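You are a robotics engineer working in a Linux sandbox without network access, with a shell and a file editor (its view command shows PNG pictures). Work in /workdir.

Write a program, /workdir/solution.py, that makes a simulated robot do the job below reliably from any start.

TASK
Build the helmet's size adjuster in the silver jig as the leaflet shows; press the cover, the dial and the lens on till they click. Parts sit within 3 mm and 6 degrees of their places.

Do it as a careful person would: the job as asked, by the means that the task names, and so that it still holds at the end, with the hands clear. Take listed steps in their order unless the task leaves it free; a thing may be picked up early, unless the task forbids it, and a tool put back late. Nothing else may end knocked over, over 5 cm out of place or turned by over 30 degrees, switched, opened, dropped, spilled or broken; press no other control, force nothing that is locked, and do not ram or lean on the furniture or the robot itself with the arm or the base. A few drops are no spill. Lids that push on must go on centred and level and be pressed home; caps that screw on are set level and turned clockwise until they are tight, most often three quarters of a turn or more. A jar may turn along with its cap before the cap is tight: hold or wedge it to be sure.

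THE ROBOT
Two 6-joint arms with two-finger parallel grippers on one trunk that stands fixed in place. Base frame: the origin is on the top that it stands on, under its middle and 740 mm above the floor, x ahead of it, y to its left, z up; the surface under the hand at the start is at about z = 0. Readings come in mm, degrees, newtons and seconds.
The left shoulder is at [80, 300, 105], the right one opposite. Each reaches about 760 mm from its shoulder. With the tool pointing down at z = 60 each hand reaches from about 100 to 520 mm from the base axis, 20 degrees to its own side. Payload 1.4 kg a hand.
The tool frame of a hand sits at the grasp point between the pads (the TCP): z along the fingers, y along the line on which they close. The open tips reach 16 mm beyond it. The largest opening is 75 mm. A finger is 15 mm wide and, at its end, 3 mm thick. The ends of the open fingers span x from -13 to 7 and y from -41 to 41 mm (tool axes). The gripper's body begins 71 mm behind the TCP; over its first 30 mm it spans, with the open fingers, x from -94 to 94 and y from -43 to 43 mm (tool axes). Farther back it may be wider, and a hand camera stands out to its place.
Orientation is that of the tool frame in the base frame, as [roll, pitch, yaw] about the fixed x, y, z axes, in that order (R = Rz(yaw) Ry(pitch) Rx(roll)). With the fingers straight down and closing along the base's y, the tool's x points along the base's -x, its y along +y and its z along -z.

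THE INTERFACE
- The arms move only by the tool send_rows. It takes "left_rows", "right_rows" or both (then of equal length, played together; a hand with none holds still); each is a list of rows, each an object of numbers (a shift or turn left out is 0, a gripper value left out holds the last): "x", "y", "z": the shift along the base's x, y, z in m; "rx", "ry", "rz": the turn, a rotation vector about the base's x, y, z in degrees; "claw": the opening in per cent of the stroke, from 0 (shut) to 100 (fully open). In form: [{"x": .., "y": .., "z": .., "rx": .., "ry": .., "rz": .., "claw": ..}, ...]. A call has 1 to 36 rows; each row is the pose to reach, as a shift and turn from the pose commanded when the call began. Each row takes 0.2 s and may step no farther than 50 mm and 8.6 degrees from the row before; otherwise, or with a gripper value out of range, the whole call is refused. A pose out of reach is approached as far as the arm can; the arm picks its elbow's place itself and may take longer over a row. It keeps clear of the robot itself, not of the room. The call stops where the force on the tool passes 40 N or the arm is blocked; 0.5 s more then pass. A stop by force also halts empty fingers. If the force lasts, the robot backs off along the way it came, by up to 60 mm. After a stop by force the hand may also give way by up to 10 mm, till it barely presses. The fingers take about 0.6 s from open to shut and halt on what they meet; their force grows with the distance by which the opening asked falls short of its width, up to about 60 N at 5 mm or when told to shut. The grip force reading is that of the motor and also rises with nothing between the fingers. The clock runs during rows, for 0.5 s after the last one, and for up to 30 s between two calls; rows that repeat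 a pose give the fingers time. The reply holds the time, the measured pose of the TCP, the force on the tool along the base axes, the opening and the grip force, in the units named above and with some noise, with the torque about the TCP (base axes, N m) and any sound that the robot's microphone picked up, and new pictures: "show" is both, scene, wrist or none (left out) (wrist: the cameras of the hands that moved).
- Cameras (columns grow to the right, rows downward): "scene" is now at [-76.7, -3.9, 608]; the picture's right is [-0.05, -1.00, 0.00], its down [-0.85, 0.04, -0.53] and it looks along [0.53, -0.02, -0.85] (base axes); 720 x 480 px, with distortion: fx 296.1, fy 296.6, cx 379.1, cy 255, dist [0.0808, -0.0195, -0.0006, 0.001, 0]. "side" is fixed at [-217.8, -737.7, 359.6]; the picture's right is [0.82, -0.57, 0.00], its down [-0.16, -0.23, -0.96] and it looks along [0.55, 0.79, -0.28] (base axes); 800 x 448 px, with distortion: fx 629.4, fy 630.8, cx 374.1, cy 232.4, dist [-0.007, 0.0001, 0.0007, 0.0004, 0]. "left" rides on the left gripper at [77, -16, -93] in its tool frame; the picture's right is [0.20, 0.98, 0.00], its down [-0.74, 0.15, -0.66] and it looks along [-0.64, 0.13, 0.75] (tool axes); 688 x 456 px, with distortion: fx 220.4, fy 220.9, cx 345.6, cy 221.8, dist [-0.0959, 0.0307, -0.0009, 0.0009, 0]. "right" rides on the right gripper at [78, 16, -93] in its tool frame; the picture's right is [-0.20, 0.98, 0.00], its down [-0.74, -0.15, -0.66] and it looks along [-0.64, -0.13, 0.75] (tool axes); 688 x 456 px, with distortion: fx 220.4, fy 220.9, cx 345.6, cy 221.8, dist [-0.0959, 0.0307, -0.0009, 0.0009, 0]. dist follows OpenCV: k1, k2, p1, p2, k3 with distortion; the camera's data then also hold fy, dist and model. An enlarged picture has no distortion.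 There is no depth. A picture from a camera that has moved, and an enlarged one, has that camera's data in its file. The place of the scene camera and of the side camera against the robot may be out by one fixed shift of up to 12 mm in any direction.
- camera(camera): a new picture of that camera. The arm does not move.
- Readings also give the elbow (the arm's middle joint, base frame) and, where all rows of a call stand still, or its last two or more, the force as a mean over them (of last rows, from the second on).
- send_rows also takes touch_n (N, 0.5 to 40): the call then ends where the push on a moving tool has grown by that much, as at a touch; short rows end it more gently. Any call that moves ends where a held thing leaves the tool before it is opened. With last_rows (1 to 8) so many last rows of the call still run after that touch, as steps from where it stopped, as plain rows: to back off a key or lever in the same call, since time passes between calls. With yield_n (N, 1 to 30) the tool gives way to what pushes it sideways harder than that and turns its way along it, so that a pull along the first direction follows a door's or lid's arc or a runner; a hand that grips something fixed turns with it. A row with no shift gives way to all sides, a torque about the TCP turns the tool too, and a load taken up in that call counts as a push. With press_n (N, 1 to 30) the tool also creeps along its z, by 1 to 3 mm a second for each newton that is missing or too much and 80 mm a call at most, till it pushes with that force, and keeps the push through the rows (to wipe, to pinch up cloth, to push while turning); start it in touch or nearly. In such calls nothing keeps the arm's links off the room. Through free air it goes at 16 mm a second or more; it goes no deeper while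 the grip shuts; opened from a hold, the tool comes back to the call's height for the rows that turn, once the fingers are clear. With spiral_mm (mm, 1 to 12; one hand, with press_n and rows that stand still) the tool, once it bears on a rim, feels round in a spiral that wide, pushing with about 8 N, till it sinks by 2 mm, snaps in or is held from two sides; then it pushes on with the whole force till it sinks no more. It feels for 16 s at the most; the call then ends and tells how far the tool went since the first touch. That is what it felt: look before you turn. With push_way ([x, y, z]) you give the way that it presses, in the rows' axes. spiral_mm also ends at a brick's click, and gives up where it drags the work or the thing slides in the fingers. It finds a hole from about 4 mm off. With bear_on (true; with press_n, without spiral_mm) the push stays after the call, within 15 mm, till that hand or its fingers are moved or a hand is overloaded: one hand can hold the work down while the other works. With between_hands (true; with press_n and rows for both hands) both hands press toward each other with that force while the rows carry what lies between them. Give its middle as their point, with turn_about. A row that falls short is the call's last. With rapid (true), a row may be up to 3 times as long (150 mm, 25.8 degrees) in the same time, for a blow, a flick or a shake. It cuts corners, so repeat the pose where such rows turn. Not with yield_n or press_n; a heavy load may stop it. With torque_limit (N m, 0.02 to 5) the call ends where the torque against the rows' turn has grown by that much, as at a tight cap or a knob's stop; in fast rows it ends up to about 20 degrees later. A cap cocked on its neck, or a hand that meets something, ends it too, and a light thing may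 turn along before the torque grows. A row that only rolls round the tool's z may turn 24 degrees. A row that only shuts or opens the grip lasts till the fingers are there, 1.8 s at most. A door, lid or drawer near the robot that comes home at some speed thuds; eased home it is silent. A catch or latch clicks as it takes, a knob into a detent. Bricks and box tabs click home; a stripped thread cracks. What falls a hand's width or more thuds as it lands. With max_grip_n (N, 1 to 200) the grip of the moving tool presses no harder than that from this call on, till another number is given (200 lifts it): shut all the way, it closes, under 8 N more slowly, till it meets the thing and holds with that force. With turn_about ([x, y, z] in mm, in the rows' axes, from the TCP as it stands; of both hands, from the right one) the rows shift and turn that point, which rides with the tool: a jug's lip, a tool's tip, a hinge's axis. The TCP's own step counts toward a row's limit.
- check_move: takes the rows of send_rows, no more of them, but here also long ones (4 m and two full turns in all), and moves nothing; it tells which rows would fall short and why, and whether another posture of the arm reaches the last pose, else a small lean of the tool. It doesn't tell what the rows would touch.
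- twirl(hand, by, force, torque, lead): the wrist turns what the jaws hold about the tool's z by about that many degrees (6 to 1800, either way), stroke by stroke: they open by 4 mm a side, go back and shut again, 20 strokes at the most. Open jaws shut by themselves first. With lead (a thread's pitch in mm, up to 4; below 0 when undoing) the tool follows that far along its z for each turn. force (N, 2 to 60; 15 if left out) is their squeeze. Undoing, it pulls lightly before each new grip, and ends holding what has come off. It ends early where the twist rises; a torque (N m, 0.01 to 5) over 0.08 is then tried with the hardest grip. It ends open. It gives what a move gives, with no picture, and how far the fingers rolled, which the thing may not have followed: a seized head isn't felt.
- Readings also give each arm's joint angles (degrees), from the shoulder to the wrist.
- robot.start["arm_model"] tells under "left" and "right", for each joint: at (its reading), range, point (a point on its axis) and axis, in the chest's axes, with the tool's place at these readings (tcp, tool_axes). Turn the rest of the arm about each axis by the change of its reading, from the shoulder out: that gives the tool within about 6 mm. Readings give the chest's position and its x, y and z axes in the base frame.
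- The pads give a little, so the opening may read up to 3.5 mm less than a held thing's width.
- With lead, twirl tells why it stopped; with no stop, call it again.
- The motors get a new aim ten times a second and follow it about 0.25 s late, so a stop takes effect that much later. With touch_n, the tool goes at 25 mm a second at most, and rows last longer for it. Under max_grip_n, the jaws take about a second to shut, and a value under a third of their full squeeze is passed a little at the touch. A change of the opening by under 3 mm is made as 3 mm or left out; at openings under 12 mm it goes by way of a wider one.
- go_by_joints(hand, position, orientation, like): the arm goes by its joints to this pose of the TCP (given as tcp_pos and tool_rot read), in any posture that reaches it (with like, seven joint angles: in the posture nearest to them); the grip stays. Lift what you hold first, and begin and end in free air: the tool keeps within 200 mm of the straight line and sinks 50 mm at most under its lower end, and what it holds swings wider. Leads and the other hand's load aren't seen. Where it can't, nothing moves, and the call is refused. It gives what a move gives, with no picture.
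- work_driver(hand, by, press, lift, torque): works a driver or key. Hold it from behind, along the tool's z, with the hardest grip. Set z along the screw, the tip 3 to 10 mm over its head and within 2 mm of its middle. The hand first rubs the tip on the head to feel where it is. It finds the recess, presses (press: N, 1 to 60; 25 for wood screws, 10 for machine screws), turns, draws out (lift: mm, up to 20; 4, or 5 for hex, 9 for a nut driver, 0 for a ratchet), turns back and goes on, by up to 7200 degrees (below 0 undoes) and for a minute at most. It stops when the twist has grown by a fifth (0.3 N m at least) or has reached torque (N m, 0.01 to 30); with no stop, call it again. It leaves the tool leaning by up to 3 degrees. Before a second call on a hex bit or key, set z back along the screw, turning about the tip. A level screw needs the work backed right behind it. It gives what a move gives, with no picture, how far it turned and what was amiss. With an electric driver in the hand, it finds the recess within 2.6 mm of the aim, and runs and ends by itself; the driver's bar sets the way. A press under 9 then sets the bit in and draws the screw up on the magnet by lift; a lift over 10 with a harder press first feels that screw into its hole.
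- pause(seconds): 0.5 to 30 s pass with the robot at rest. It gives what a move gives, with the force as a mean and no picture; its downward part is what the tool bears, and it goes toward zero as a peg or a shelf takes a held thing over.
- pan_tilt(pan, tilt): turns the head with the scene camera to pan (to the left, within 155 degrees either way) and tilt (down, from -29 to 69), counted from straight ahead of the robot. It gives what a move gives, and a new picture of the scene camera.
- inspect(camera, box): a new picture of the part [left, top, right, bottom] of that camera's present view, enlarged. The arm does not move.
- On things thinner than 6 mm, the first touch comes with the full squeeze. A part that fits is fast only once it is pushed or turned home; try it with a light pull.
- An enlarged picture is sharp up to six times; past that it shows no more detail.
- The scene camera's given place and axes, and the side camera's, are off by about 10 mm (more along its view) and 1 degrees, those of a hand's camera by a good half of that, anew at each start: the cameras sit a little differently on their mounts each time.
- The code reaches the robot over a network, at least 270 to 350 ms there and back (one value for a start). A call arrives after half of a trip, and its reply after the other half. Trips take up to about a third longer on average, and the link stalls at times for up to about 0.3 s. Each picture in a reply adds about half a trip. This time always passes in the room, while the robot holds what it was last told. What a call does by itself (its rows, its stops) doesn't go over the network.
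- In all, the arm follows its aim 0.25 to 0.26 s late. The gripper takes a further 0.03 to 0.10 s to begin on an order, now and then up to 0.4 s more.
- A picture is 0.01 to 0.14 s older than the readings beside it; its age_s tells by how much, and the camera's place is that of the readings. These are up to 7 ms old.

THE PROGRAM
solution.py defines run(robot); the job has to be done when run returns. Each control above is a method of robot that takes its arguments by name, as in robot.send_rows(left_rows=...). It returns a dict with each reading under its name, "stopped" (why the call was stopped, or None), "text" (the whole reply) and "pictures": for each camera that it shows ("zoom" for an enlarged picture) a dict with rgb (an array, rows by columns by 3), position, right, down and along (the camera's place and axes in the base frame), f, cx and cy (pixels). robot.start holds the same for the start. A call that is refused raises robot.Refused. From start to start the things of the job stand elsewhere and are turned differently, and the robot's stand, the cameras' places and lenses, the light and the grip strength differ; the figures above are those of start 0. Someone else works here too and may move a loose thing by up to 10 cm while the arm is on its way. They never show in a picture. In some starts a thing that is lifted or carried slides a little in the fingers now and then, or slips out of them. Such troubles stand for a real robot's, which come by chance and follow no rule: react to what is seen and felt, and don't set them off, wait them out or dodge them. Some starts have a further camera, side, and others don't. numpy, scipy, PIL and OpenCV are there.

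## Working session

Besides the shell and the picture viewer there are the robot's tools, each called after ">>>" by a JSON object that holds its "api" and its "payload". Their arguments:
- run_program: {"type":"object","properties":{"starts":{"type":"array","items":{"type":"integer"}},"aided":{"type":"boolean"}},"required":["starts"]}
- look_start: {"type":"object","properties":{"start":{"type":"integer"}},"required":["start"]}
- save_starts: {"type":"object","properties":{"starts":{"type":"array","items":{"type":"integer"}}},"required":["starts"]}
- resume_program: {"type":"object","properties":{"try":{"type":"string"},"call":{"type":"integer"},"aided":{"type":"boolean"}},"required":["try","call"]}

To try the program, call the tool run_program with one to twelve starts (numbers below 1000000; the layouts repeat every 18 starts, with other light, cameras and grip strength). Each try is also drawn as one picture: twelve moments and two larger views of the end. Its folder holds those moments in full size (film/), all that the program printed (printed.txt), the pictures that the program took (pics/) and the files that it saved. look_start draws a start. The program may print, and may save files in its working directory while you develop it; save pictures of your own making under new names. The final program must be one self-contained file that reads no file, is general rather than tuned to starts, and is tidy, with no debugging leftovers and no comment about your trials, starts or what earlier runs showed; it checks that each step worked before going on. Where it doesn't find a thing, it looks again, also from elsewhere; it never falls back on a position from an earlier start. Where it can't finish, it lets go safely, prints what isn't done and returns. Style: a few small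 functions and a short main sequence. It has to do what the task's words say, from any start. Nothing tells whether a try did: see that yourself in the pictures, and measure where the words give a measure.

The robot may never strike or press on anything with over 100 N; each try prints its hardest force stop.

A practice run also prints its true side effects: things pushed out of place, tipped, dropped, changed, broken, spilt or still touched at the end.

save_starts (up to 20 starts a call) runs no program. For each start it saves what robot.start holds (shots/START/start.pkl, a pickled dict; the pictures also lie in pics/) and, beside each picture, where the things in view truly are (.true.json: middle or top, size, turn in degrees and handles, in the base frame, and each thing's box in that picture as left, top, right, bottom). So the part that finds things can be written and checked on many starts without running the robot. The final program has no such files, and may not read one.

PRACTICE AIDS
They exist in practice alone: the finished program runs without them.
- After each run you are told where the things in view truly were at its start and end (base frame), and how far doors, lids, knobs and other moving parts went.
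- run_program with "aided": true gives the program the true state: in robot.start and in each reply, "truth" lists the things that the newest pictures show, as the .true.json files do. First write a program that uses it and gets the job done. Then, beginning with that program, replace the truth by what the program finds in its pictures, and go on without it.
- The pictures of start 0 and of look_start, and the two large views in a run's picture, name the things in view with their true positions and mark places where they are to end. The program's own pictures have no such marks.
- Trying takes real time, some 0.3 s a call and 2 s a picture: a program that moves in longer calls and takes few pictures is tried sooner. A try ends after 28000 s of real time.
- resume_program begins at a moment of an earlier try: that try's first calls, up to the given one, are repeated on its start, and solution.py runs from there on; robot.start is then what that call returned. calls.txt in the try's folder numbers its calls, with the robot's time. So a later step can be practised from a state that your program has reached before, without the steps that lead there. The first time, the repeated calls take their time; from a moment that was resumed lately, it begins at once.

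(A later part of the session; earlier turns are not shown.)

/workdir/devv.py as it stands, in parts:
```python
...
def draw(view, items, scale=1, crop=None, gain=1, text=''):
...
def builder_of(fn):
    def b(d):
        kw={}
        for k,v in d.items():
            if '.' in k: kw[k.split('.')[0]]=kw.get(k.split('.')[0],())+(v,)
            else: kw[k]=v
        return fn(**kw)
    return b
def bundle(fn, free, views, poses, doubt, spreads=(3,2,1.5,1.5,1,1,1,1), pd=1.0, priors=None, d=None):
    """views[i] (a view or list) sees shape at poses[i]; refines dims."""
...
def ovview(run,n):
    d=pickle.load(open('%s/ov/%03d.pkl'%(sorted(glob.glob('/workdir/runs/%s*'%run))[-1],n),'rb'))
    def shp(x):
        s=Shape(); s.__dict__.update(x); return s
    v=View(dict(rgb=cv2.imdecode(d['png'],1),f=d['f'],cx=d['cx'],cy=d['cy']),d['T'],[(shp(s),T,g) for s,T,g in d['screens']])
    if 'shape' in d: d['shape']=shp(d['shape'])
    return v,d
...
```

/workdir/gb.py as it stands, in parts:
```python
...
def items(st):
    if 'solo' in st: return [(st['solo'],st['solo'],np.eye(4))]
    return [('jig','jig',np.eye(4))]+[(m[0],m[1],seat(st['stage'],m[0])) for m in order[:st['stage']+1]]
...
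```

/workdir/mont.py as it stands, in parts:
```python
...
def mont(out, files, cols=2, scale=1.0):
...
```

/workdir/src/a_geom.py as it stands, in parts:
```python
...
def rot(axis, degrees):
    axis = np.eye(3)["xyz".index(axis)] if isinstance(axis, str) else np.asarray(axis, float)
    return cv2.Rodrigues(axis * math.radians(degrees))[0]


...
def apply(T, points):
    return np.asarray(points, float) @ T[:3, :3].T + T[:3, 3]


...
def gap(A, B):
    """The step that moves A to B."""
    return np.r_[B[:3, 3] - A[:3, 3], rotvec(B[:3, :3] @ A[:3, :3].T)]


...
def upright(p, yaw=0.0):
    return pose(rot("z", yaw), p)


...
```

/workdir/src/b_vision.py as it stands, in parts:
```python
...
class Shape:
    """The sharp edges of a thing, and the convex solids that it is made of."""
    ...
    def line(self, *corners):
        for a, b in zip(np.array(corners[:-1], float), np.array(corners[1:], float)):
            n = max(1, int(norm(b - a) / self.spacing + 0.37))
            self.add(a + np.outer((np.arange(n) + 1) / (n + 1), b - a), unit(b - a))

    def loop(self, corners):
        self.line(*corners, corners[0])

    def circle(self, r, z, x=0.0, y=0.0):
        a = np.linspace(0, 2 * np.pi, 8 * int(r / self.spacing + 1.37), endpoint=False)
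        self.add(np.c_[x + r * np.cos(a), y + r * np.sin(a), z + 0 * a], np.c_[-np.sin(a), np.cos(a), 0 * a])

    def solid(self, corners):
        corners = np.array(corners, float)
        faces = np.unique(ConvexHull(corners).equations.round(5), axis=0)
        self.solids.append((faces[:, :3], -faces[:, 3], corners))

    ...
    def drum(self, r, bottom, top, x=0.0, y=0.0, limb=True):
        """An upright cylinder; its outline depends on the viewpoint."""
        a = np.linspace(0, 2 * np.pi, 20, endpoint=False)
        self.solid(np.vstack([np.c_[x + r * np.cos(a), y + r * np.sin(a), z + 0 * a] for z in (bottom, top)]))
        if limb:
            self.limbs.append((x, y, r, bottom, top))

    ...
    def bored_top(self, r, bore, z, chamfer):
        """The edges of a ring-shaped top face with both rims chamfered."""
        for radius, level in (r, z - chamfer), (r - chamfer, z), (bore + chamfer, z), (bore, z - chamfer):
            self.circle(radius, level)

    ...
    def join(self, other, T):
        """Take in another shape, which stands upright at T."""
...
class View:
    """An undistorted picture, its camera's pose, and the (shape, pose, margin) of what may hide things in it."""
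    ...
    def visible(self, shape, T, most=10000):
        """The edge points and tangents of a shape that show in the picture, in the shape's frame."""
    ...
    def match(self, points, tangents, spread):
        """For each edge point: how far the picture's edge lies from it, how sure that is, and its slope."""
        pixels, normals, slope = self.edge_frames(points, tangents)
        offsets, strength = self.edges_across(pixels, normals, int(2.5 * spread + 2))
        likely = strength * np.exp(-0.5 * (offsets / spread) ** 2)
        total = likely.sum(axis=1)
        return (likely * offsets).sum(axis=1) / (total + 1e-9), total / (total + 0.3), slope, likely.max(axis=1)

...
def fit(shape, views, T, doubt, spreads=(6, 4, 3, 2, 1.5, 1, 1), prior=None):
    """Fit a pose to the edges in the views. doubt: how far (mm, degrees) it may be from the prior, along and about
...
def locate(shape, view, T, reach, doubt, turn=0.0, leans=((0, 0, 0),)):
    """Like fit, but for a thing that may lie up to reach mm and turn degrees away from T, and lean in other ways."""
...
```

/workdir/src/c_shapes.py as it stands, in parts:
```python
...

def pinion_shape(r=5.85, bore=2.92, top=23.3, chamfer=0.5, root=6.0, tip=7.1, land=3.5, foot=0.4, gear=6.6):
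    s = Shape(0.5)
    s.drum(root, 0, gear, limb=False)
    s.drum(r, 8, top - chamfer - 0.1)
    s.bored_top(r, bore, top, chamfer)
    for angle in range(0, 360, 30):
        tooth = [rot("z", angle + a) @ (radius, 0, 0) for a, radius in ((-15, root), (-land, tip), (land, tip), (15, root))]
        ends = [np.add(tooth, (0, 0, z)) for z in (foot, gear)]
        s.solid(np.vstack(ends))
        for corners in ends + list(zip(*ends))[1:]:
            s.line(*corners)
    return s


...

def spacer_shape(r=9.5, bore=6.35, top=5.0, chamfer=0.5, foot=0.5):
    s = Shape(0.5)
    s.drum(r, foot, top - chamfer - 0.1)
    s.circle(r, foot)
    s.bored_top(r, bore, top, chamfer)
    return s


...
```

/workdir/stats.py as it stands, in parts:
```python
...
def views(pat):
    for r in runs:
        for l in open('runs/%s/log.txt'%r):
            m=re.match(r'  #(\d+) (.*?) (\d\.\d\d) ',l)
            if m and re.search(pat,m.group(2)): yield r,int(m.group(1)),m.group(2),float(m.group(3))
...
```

View /workdir/v/a.png

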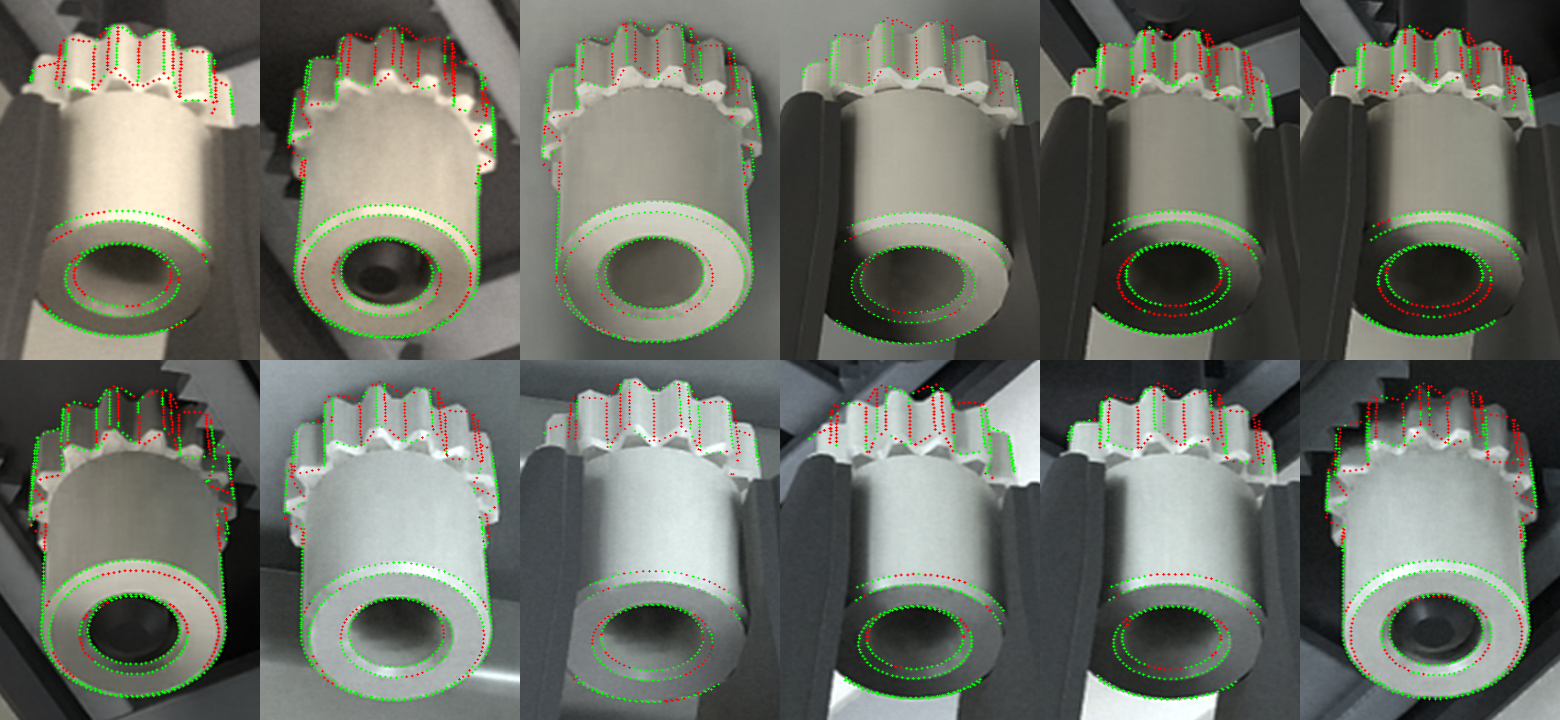

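```bash
cd /workdir && cat > q.py <<'EOF'
from stats import *
for N in (12,13,14):
  for g0 in (7.5,8.3):
    def pin(r=5.85, bore=2.92, top=23.3, chamfer=0.5, root=5.76, tip=7.08, land=2.8, foot=0.5, gear=g0):
        s = Shape(0.5)
        s.drum(5.6, 0, 7, limb=False)
        s.drum(r, 9, top - chamfer - 0.1)
        s.bored_top(r, bore, top, chamfer)
        s.groups=['top']*len(s.points)
        for angle in np.arange(N)*360/N:
            tooth = lambda root,tip,z:[rot("z", angle + a) @ (radius, 0, z) for a, radius in ((-180/N, root), (-land, tip), (land, tip), (180/N, root))]
            ends = [tooth(root,tip,foot), tooth(root,tip,gear)]
            s.solid(np.vstack(ends))
            for g,corners in zip(['foot','gear','tip','tip','root'],ends + list(zip(*ends))[1:]):
                s.line(*corners); s.groups+=[g]*(len(s.points)-len(s.groups))
        return s
    V=[];P=[]
    sh=pin()
    for r,n,tag,share in views('pinion (fine|held|done)'):
        v,d=ovview(r,n)
        T,s=max((fit(sh,[v],d['seen']@upright((0,0,0),a),(1,1,1,2,2,4),(3,2,1.5,1,1)) for a in range(0,30,5)),key=lambda f:f[1])
        V.append(v);P.append(T)
    print(N,g0)
    d,P=bundle(pin,['root','tip','land','foot','gear'],V,P,(1,1,1,2,2,4),spreads=(2,1.5,1,1,1))
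    sh=builder_of(pin)(d); key={tuple(p.round(3)):g for p,g in zip(sh.points,sh.groups)}; G=collections.defaultdict(list)
    for v,T in zip(V,P):
        p,t=v.visible(sh,T); best=v.match(apply(T,p),t@T[:3,:3].T,1.0)[3]
        for q,b in zip(p,best): G[key.get(tuple(q.round(3)),'limb')].append(b)
    print({k:(round(float(np.mean(x)),2),len(x)) for k,x in G.items()})
EOF
python q.py
```

```text
12 7.5
root=5.67(0.01)  tip=7.05(0.01)  land=2.30(0.04)  foot=0.46(0.06)  gear=7.39(0.04)
share [0.54 0.52 0.53 0.54 0.6  0.57 0.58 0.61 0.63 0.61 0.59 0.59 0.61 0.51 0.59 0.57 0.57]
{'top': (0.71, 4616), 'gear': (0.38, 754), 'tip': (0.47, 2723), 'foot': (0.35, 676), 'root': (0.42, 789), 'limb': (0.78, 378)}
12 8.3
root=5.71(0.01)  tip=7.06(0.01)  land=2.68(0.04)  foot=0.65(0.06)  gear=8.35(0.04)
share [0.52 0.51 0.53 0.53 0.59 0.56 0.58 0.61 0.65 0.61 0.59 0.6  0.61 0.51 0.59 0.57 0.58]
{'top': (0.71, 4626), 'gear': (0.39, 719), 'tip': (0.48, 2853), 'foot': (0.36, 678), 'root': (0.39, 858), 'limb': (0.78, 378)}
13 7.5
root=5.50(0.01)  tip=7.11(0.01)  land=0.30(0.04)  foot=0.55(0.06)  gear=7.07(0.04)
share [0.59 0.56 0.6  0.61 0.69 0.65 0.62 0.64 0.65 0.69 0.67 0.66 0.67 0.58 0.66 0.65 0.62]
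{'top': (0.71, 4612), 'gear': (0.48, 823), 'tip': (0.59, 2844), 'foot': (0.62, 693), 'root': (0.44, 440), 'limb': (0.8, 378)}
13 8.3
root=5.21(0.02)  tip=7.10(0.01)  land=0.33(0.04)  foot=0.34(0.06)  gear=7.56(0.04)
share [0.57 0.59 0.6  0.63 0.69 0.68 0.6  0.63 0.65 0.68 0.67 0.66 0.67 0.61 0.69 0.68 0.62]
{'top': (0.71, 4616), 'gear': (0.49, 943), 'tip': (0.57, 3038), 'foot': (0.66, 773), 'root': (0.25, 64), 'limb': (0.8, 378)}
14 7.5
root=5.82(0.01)  tip=7.20(0.01)  land=2.03(0.04)  foot=1.40(0.05)  gear=7.40(0.04)
share [0.63 0.56 0.62 0.52 0.67 0.65 0.69 0.7  0.71 0.69 0.67 0.68 0.71 0.61 0.69 0.68 0.68]
{'top': (0.71, 4620), 'gear': (0.76, 909), 'tip': (0.53, 2668), 'foot': (0.83, 744), 'root': (0.46, 808), 'limb': (0.8, 378)}
14 8.3
root=5.65(0.01)  tip=7.19(0.01)  land=1.46(0.04)  foot=1.22(0.05)  gear=8.30(0.04)
share [0.59 0.56 0.59 0.58 0.66 0.64 0.64 0.64 0.57 0.66 0.64 0.63 0.67 0.59 0.67 0.66 0.63]
{'top': (0.71, 4632), 'gear': (0.51, 866), 'tip': (0.54, 3141), 'foot': (0.76, 725), 'root': (0.41, 811), 'limb': (0.81, 378)}
```

```bash
cd /workdir && python - <<'EOF'
p='src/c_shapes.py'; s=open(p).read()
old=s[s.index('def pinion_shape'):s.index('def spacer_shape')]
new='''def pinion_shape(r=5.85, bore=2.92, top=23.3, chamfer=0.5, root=5.82, tip=7.25, gear=(1.4, 7.4)):
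    s = Shape(0.5)
    s.drum(6.6, 0.5, 6.6, limb=False)
    s.drum(r, 9, top - chamfer - 0.1)
    s.bored_top(r, bore, top, chamfer)
    s.teeth(14, root, tip, gear)
    s.limbs.append((0, 0, tip - 0.12, *gear))
    return s


def ring_shape(root=10.83, tip=12.4, bore=6.35, top=7.0, chamfer=0.5, foot=0.55):
    s = Shape(0.5)
    s.drum(11.4, 1.5, top - 1.5, limb=False)
    s.teeth(20, root, tip, (foot, top - chamfer))
    s.circle(bore + chamfer, top)
    s.circle(bore, top - chamfer)
    return s


'''
open(p,'w').write(s.replace(old,new))
p='src/b_vision.py'; s=open(p).read()
s=s.replace('''    def solid(self, corners):''','''    def teeth(self, count, root, tip, levels):
        a, r = np.linspace(0, 2 * np.pi, 2 * count, endpoint=False), np.tile([root, tip], count)
        for z in levels:
            self.loop(list(np.c_[r * np.cos(a), r * np.sin(a), z + 0 * a]))

    def solid(self, corners):''')
open(p,'w').write(s)
EOF
cat > q.py <<'EOF'
from stats import *
V=[];P=[]
sh=pinion_shape()
for r,n,tag,share in views('pinion (fine|held|done)'):
    v,d=ovview(r,n)
    T,s=locate(sh,v,d['seen'],4,(2,2,1,1.5,1.5,2),12)
    print(r,n,tag,share,round(s,2),gap(d['seen'],T)[:5],gap(d['expected'],T)[:5]); V.append(v);P.append(T)
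d,P=bundle(pinion_shape,['root','tip','gear.0','gear.1','top','r','bore'],V,P,(1,1,1,2,2,4),spreads=(2,1.5,1,1,1))
sh=builder_of(pinion_shape)(d)
ims=[cv2.resize(draw(v,[(sh,T)],2,25),(260,360)) for v,T in zip(V,P)]
cv2.imwrite('v/a.png',np.vstack([np.hstack(ims[:6]),np.hstack(ims[11:17])]))
EOF
python q.py
```

```text
011_start39 4 pinion fine 0.64 0.63 [-0.06 -0.05  0.    0.02 -0.08] [ 0.03  0.09 -0.43  0.07  0.28]
011_start39 5 pinion held 0.67 0.63 [ 0.52 -0.83 -0.85 -0.91 -0.35] [-0.21 -0.13  1.25 -0.24 -0.31]
011_start39 39 pinion fine 0.64 0.63 [-0.79  0.49  0.76  0.4   0.94] [-0.21  1.03  0.51  0.42  0.49]
011_start39 40 pinion held 0.69 0.67 [ 0.08 -0.34 -0.22 -0.31 -0.15] [-1.08  1.05  1.82  0.26  0.9 ]
011_start39 41 pinion held 0.74 0.72 [-0.09 -0.02 -0.04  0.13  0.23] [-0.26 -0.05 -0.05  0.15  0.62]
011_start39 43 pinion held 0.71 0.7 [-0.1  -0.01 -0.09  0.3   0.18] [-0.11 -0.03 -0.1   0.18  0.14]
011_start39 46 pinion done 0.74 0.72 [0.25 0.61 0.64 0.71 0.09] [ 1.17  0.35  0.84  0.87 -0.74]
013_start36 32 pinion fine 0.75 0.7 [-0.01 -1.1   0.88 -1.24 -0.01] [ 0.97 -0.52  0.64 -0.83 -0.48]
013_start36 33 pinion held 0.82 0.78 [ 0.2   0.57 -0.49  0.44 -0.4 ] [-1.1  -1.19  0.89 -1.22 -0.14]
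013_start36 34 pinion held 0.75 0.74 [ 0.26  0.4  -0.35  0.29 -0.34] [ 0.34  0.43 -0.48  0.13 -0.45]
013_start36 36 pinion held 0.72 0.72 [ 0.28  0.44 -0.44  0.21 -0.33] [ 0.34  0.48 -0.5   0.14 -0.44]
013_start36 39 pinion done 0.72 0.7 [-0.11 -0.42  0.36 -0.38  0.05] [-0.55 -0.64  0.9  -0.78  1.6 ]
013_start40 48 pinion fine 0.78 0.73 [-0.91 -0.36  0.85 -0.41  0.9 ] [ 0.58 -0.54 -0.07 -0.3   0.33]
013_start40 49 pinion held 0.65 0.64 [ 0.13 -0.05 -0.14 -0.   -0.05] [-1.39  0.02  1.25 -0.63  0.93]
013_start40 50 pinion held 0.77 0.74 [ 0.07 -0.21 -0.12 -0.28  0.02] [ 0.14 -0.14 -0.33  0.15 -0.02]
013_start40 52 pinion held 0.75 0.74 [ 0.15 -0.3  -0.24 -0.36  0.01] [ 0.12 -0.22 -0.19 -0.36  0.05]
013_start40 55 pinion done 0.75 0.71 [-0.35  0.35  0.46  0.    0.56] [0.11 0.32 0.86 0.7  1.18]
root=5.98(0.02)  tip=7.24(0.02)  gear.0=1.79(0.35)  gear.1=7.90(0.34)  top=23.74(0.31)  r=5.79(0.02)  bore=2.92(0.01)
share [0.65 0.64 0.65 0.67 0.71 0.7  0.73 0.73 0.8  0.75 0.73 0.72 0.75 0.65 0.75 0.75 0.72]
```

View /workdir/v/a.png

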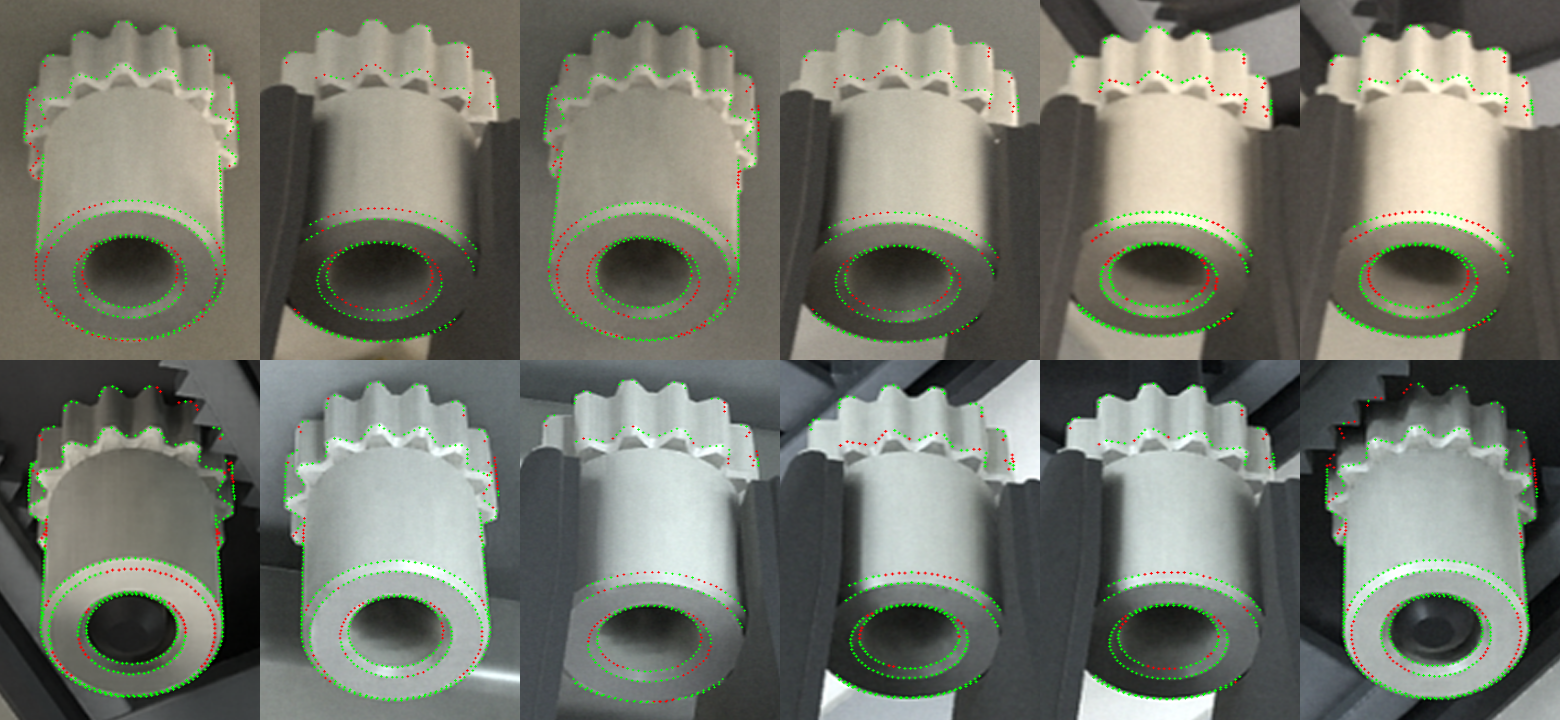

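```bash
cd /workdir && sed -i 's/def pinion_shape(r=5.85, bore=2.92, top=23.3, chamfer=0.5, root=5.82, tip=7.25, gear=(1.4, 7.4))/def pinion_shape(r=5.8, bore=2.92, top=23.3, chamfer=0.5, root=5.96, tip=7.24, gear=(1.4, 7.45))/' src/c_shapes.py && cat > q.py <<'EOF'
from stats import *
G=collections.defaultdict(lambda:collections.defaultdict(list))
rng=np.random.default_rng(0)
for r,n,tag,share in views('.'):
    if '38' in r and n>28: continue
    v0,d=ovview(r,n); sh=d['shape']; T=d['seen']; p,t=v0.visible(sh,T)
    name=tag.split()[-2] if tag!='jig' else 'jig' if len(sh.solids)<14 else 'asm'
    for g in (1,0.7,0.5):
        v=View(dict(rgb=(v0.rgb/160.)**g*160/g,f=v0.f,cx=v0.centre[0],cy=v0.centre[1]),v0.T)
        s=v.match(apply(T,p),t@T[:3,:3].T,1.0)[3].mean()
        f=np.mean([v.match(apply(T,p)+o,t@T[:3,:3].T,1.0)[3].mean() for o in ((3,3,0),(-3,3,0),(2,-4,0))])
        G[name][g].append((s,f))
for k,x in G.items(): print('%-8s'%k,len(x[1]),'  '.join('g%.1f: min %.2f mean %.2f false %.2f'%(g,np.min(np.array(a)[:,0]),*np.mean(a,0)) for g,a in x.items()))
EOF
python q.py
```

```text
jig      20 g1.0: min 0.75 mean 0.82 false 0.17  g0.7: min 0.72 mean 0.81 false 0.17  g0.5: min 0.71 mean 0.81 false 0.17
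pinion   21 g1.0: min 0.64 mean 0.72 false 0.14  g0.7: min 0.64 mean 0.72 false 0.15  g0.5: min 0.63 mean 0.72 false 0.16
housing  30 g1.0: min 0.46 mean 0.58 false 0.18  g0.7: min 0.52 mean 0.62 false 0.21  g0.5: min 0.54 mean 0.64 false 0.23
band     74 g1.0: min 0.46 mean 0.73 false 0.18  g0.7: min 0.47 mean 0.73 false 0.19  g0.5: min 0.47 mean 0.73 false 0.19
asm      118 g1.0: min 0.44 mean 0.61 false 0.17  g0.7: min 0.46 mean 0.62 false 0.18  g0.5: min 0.47 mean 0.62 false 0.18
cover    31 g1.0: min 0.83 mean 0.88 false 0.11  g0.7: min 0.80 mean 0.88 false 0.13  g0.5: min 0.78 mean 0.87 false 0.14
ring     18 g1.0: min 0.70 mean 0.75 false 0.13  g0.7: min 0.70 mean 0.74 false 0.14  g0.5: min 0.70 mean 0.74 false 0.15
spacer   27 g1.0: min 0.73 mean 0.80 false 0.18  g0.7: min 0.73 mean 0.80 false 0.19  g0.5: min 0.70 mean 0.79 false 0.20
dial     18 g1.0: min 0.59 mean 0.69 false 0.12  g0.7: min 0.59 mean 0.70 false 0.13  g0.5: min 0.59 mean 0.71 false 0.15
board    21 g1.0: min 0.70 mean 0.83 false 0.12  g0.7: min 0.72 mean 0.83 false 0.13  g0.5: min 0.73 mean 0.83 false 0.15
lens     18 g1.0: min 0.72 mean 0.77 false 0.14  g0.7: min 0.72 mean 0.77 false 0.16  g0.5: min 0.71 mean 0.76 false 0.18
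```

```bash
cd /workdir && cat > q.py <<'EOF'
from stats import *
fs=[]
for r,n,tag,share in views('.'):
    if '38' in r and n>28: continue
    if share<(0.6 if 'band' in tag else 0.48): print(r,n,tag,share); fs.append('runs/%s/ov/%03d.jpg'%(r,n))
mont('v/a.png',fs[:12],3,0.85)
EOF
python q.py
```

```text
011_start39 8 housing held 0.46
011_start39 80 jig 0.47
013_start36 23 right band fine 0.59
013_start36 38 jig 0.44
013_start36 100 jig 0.46
013_start47 24 right band rough 0.46
```

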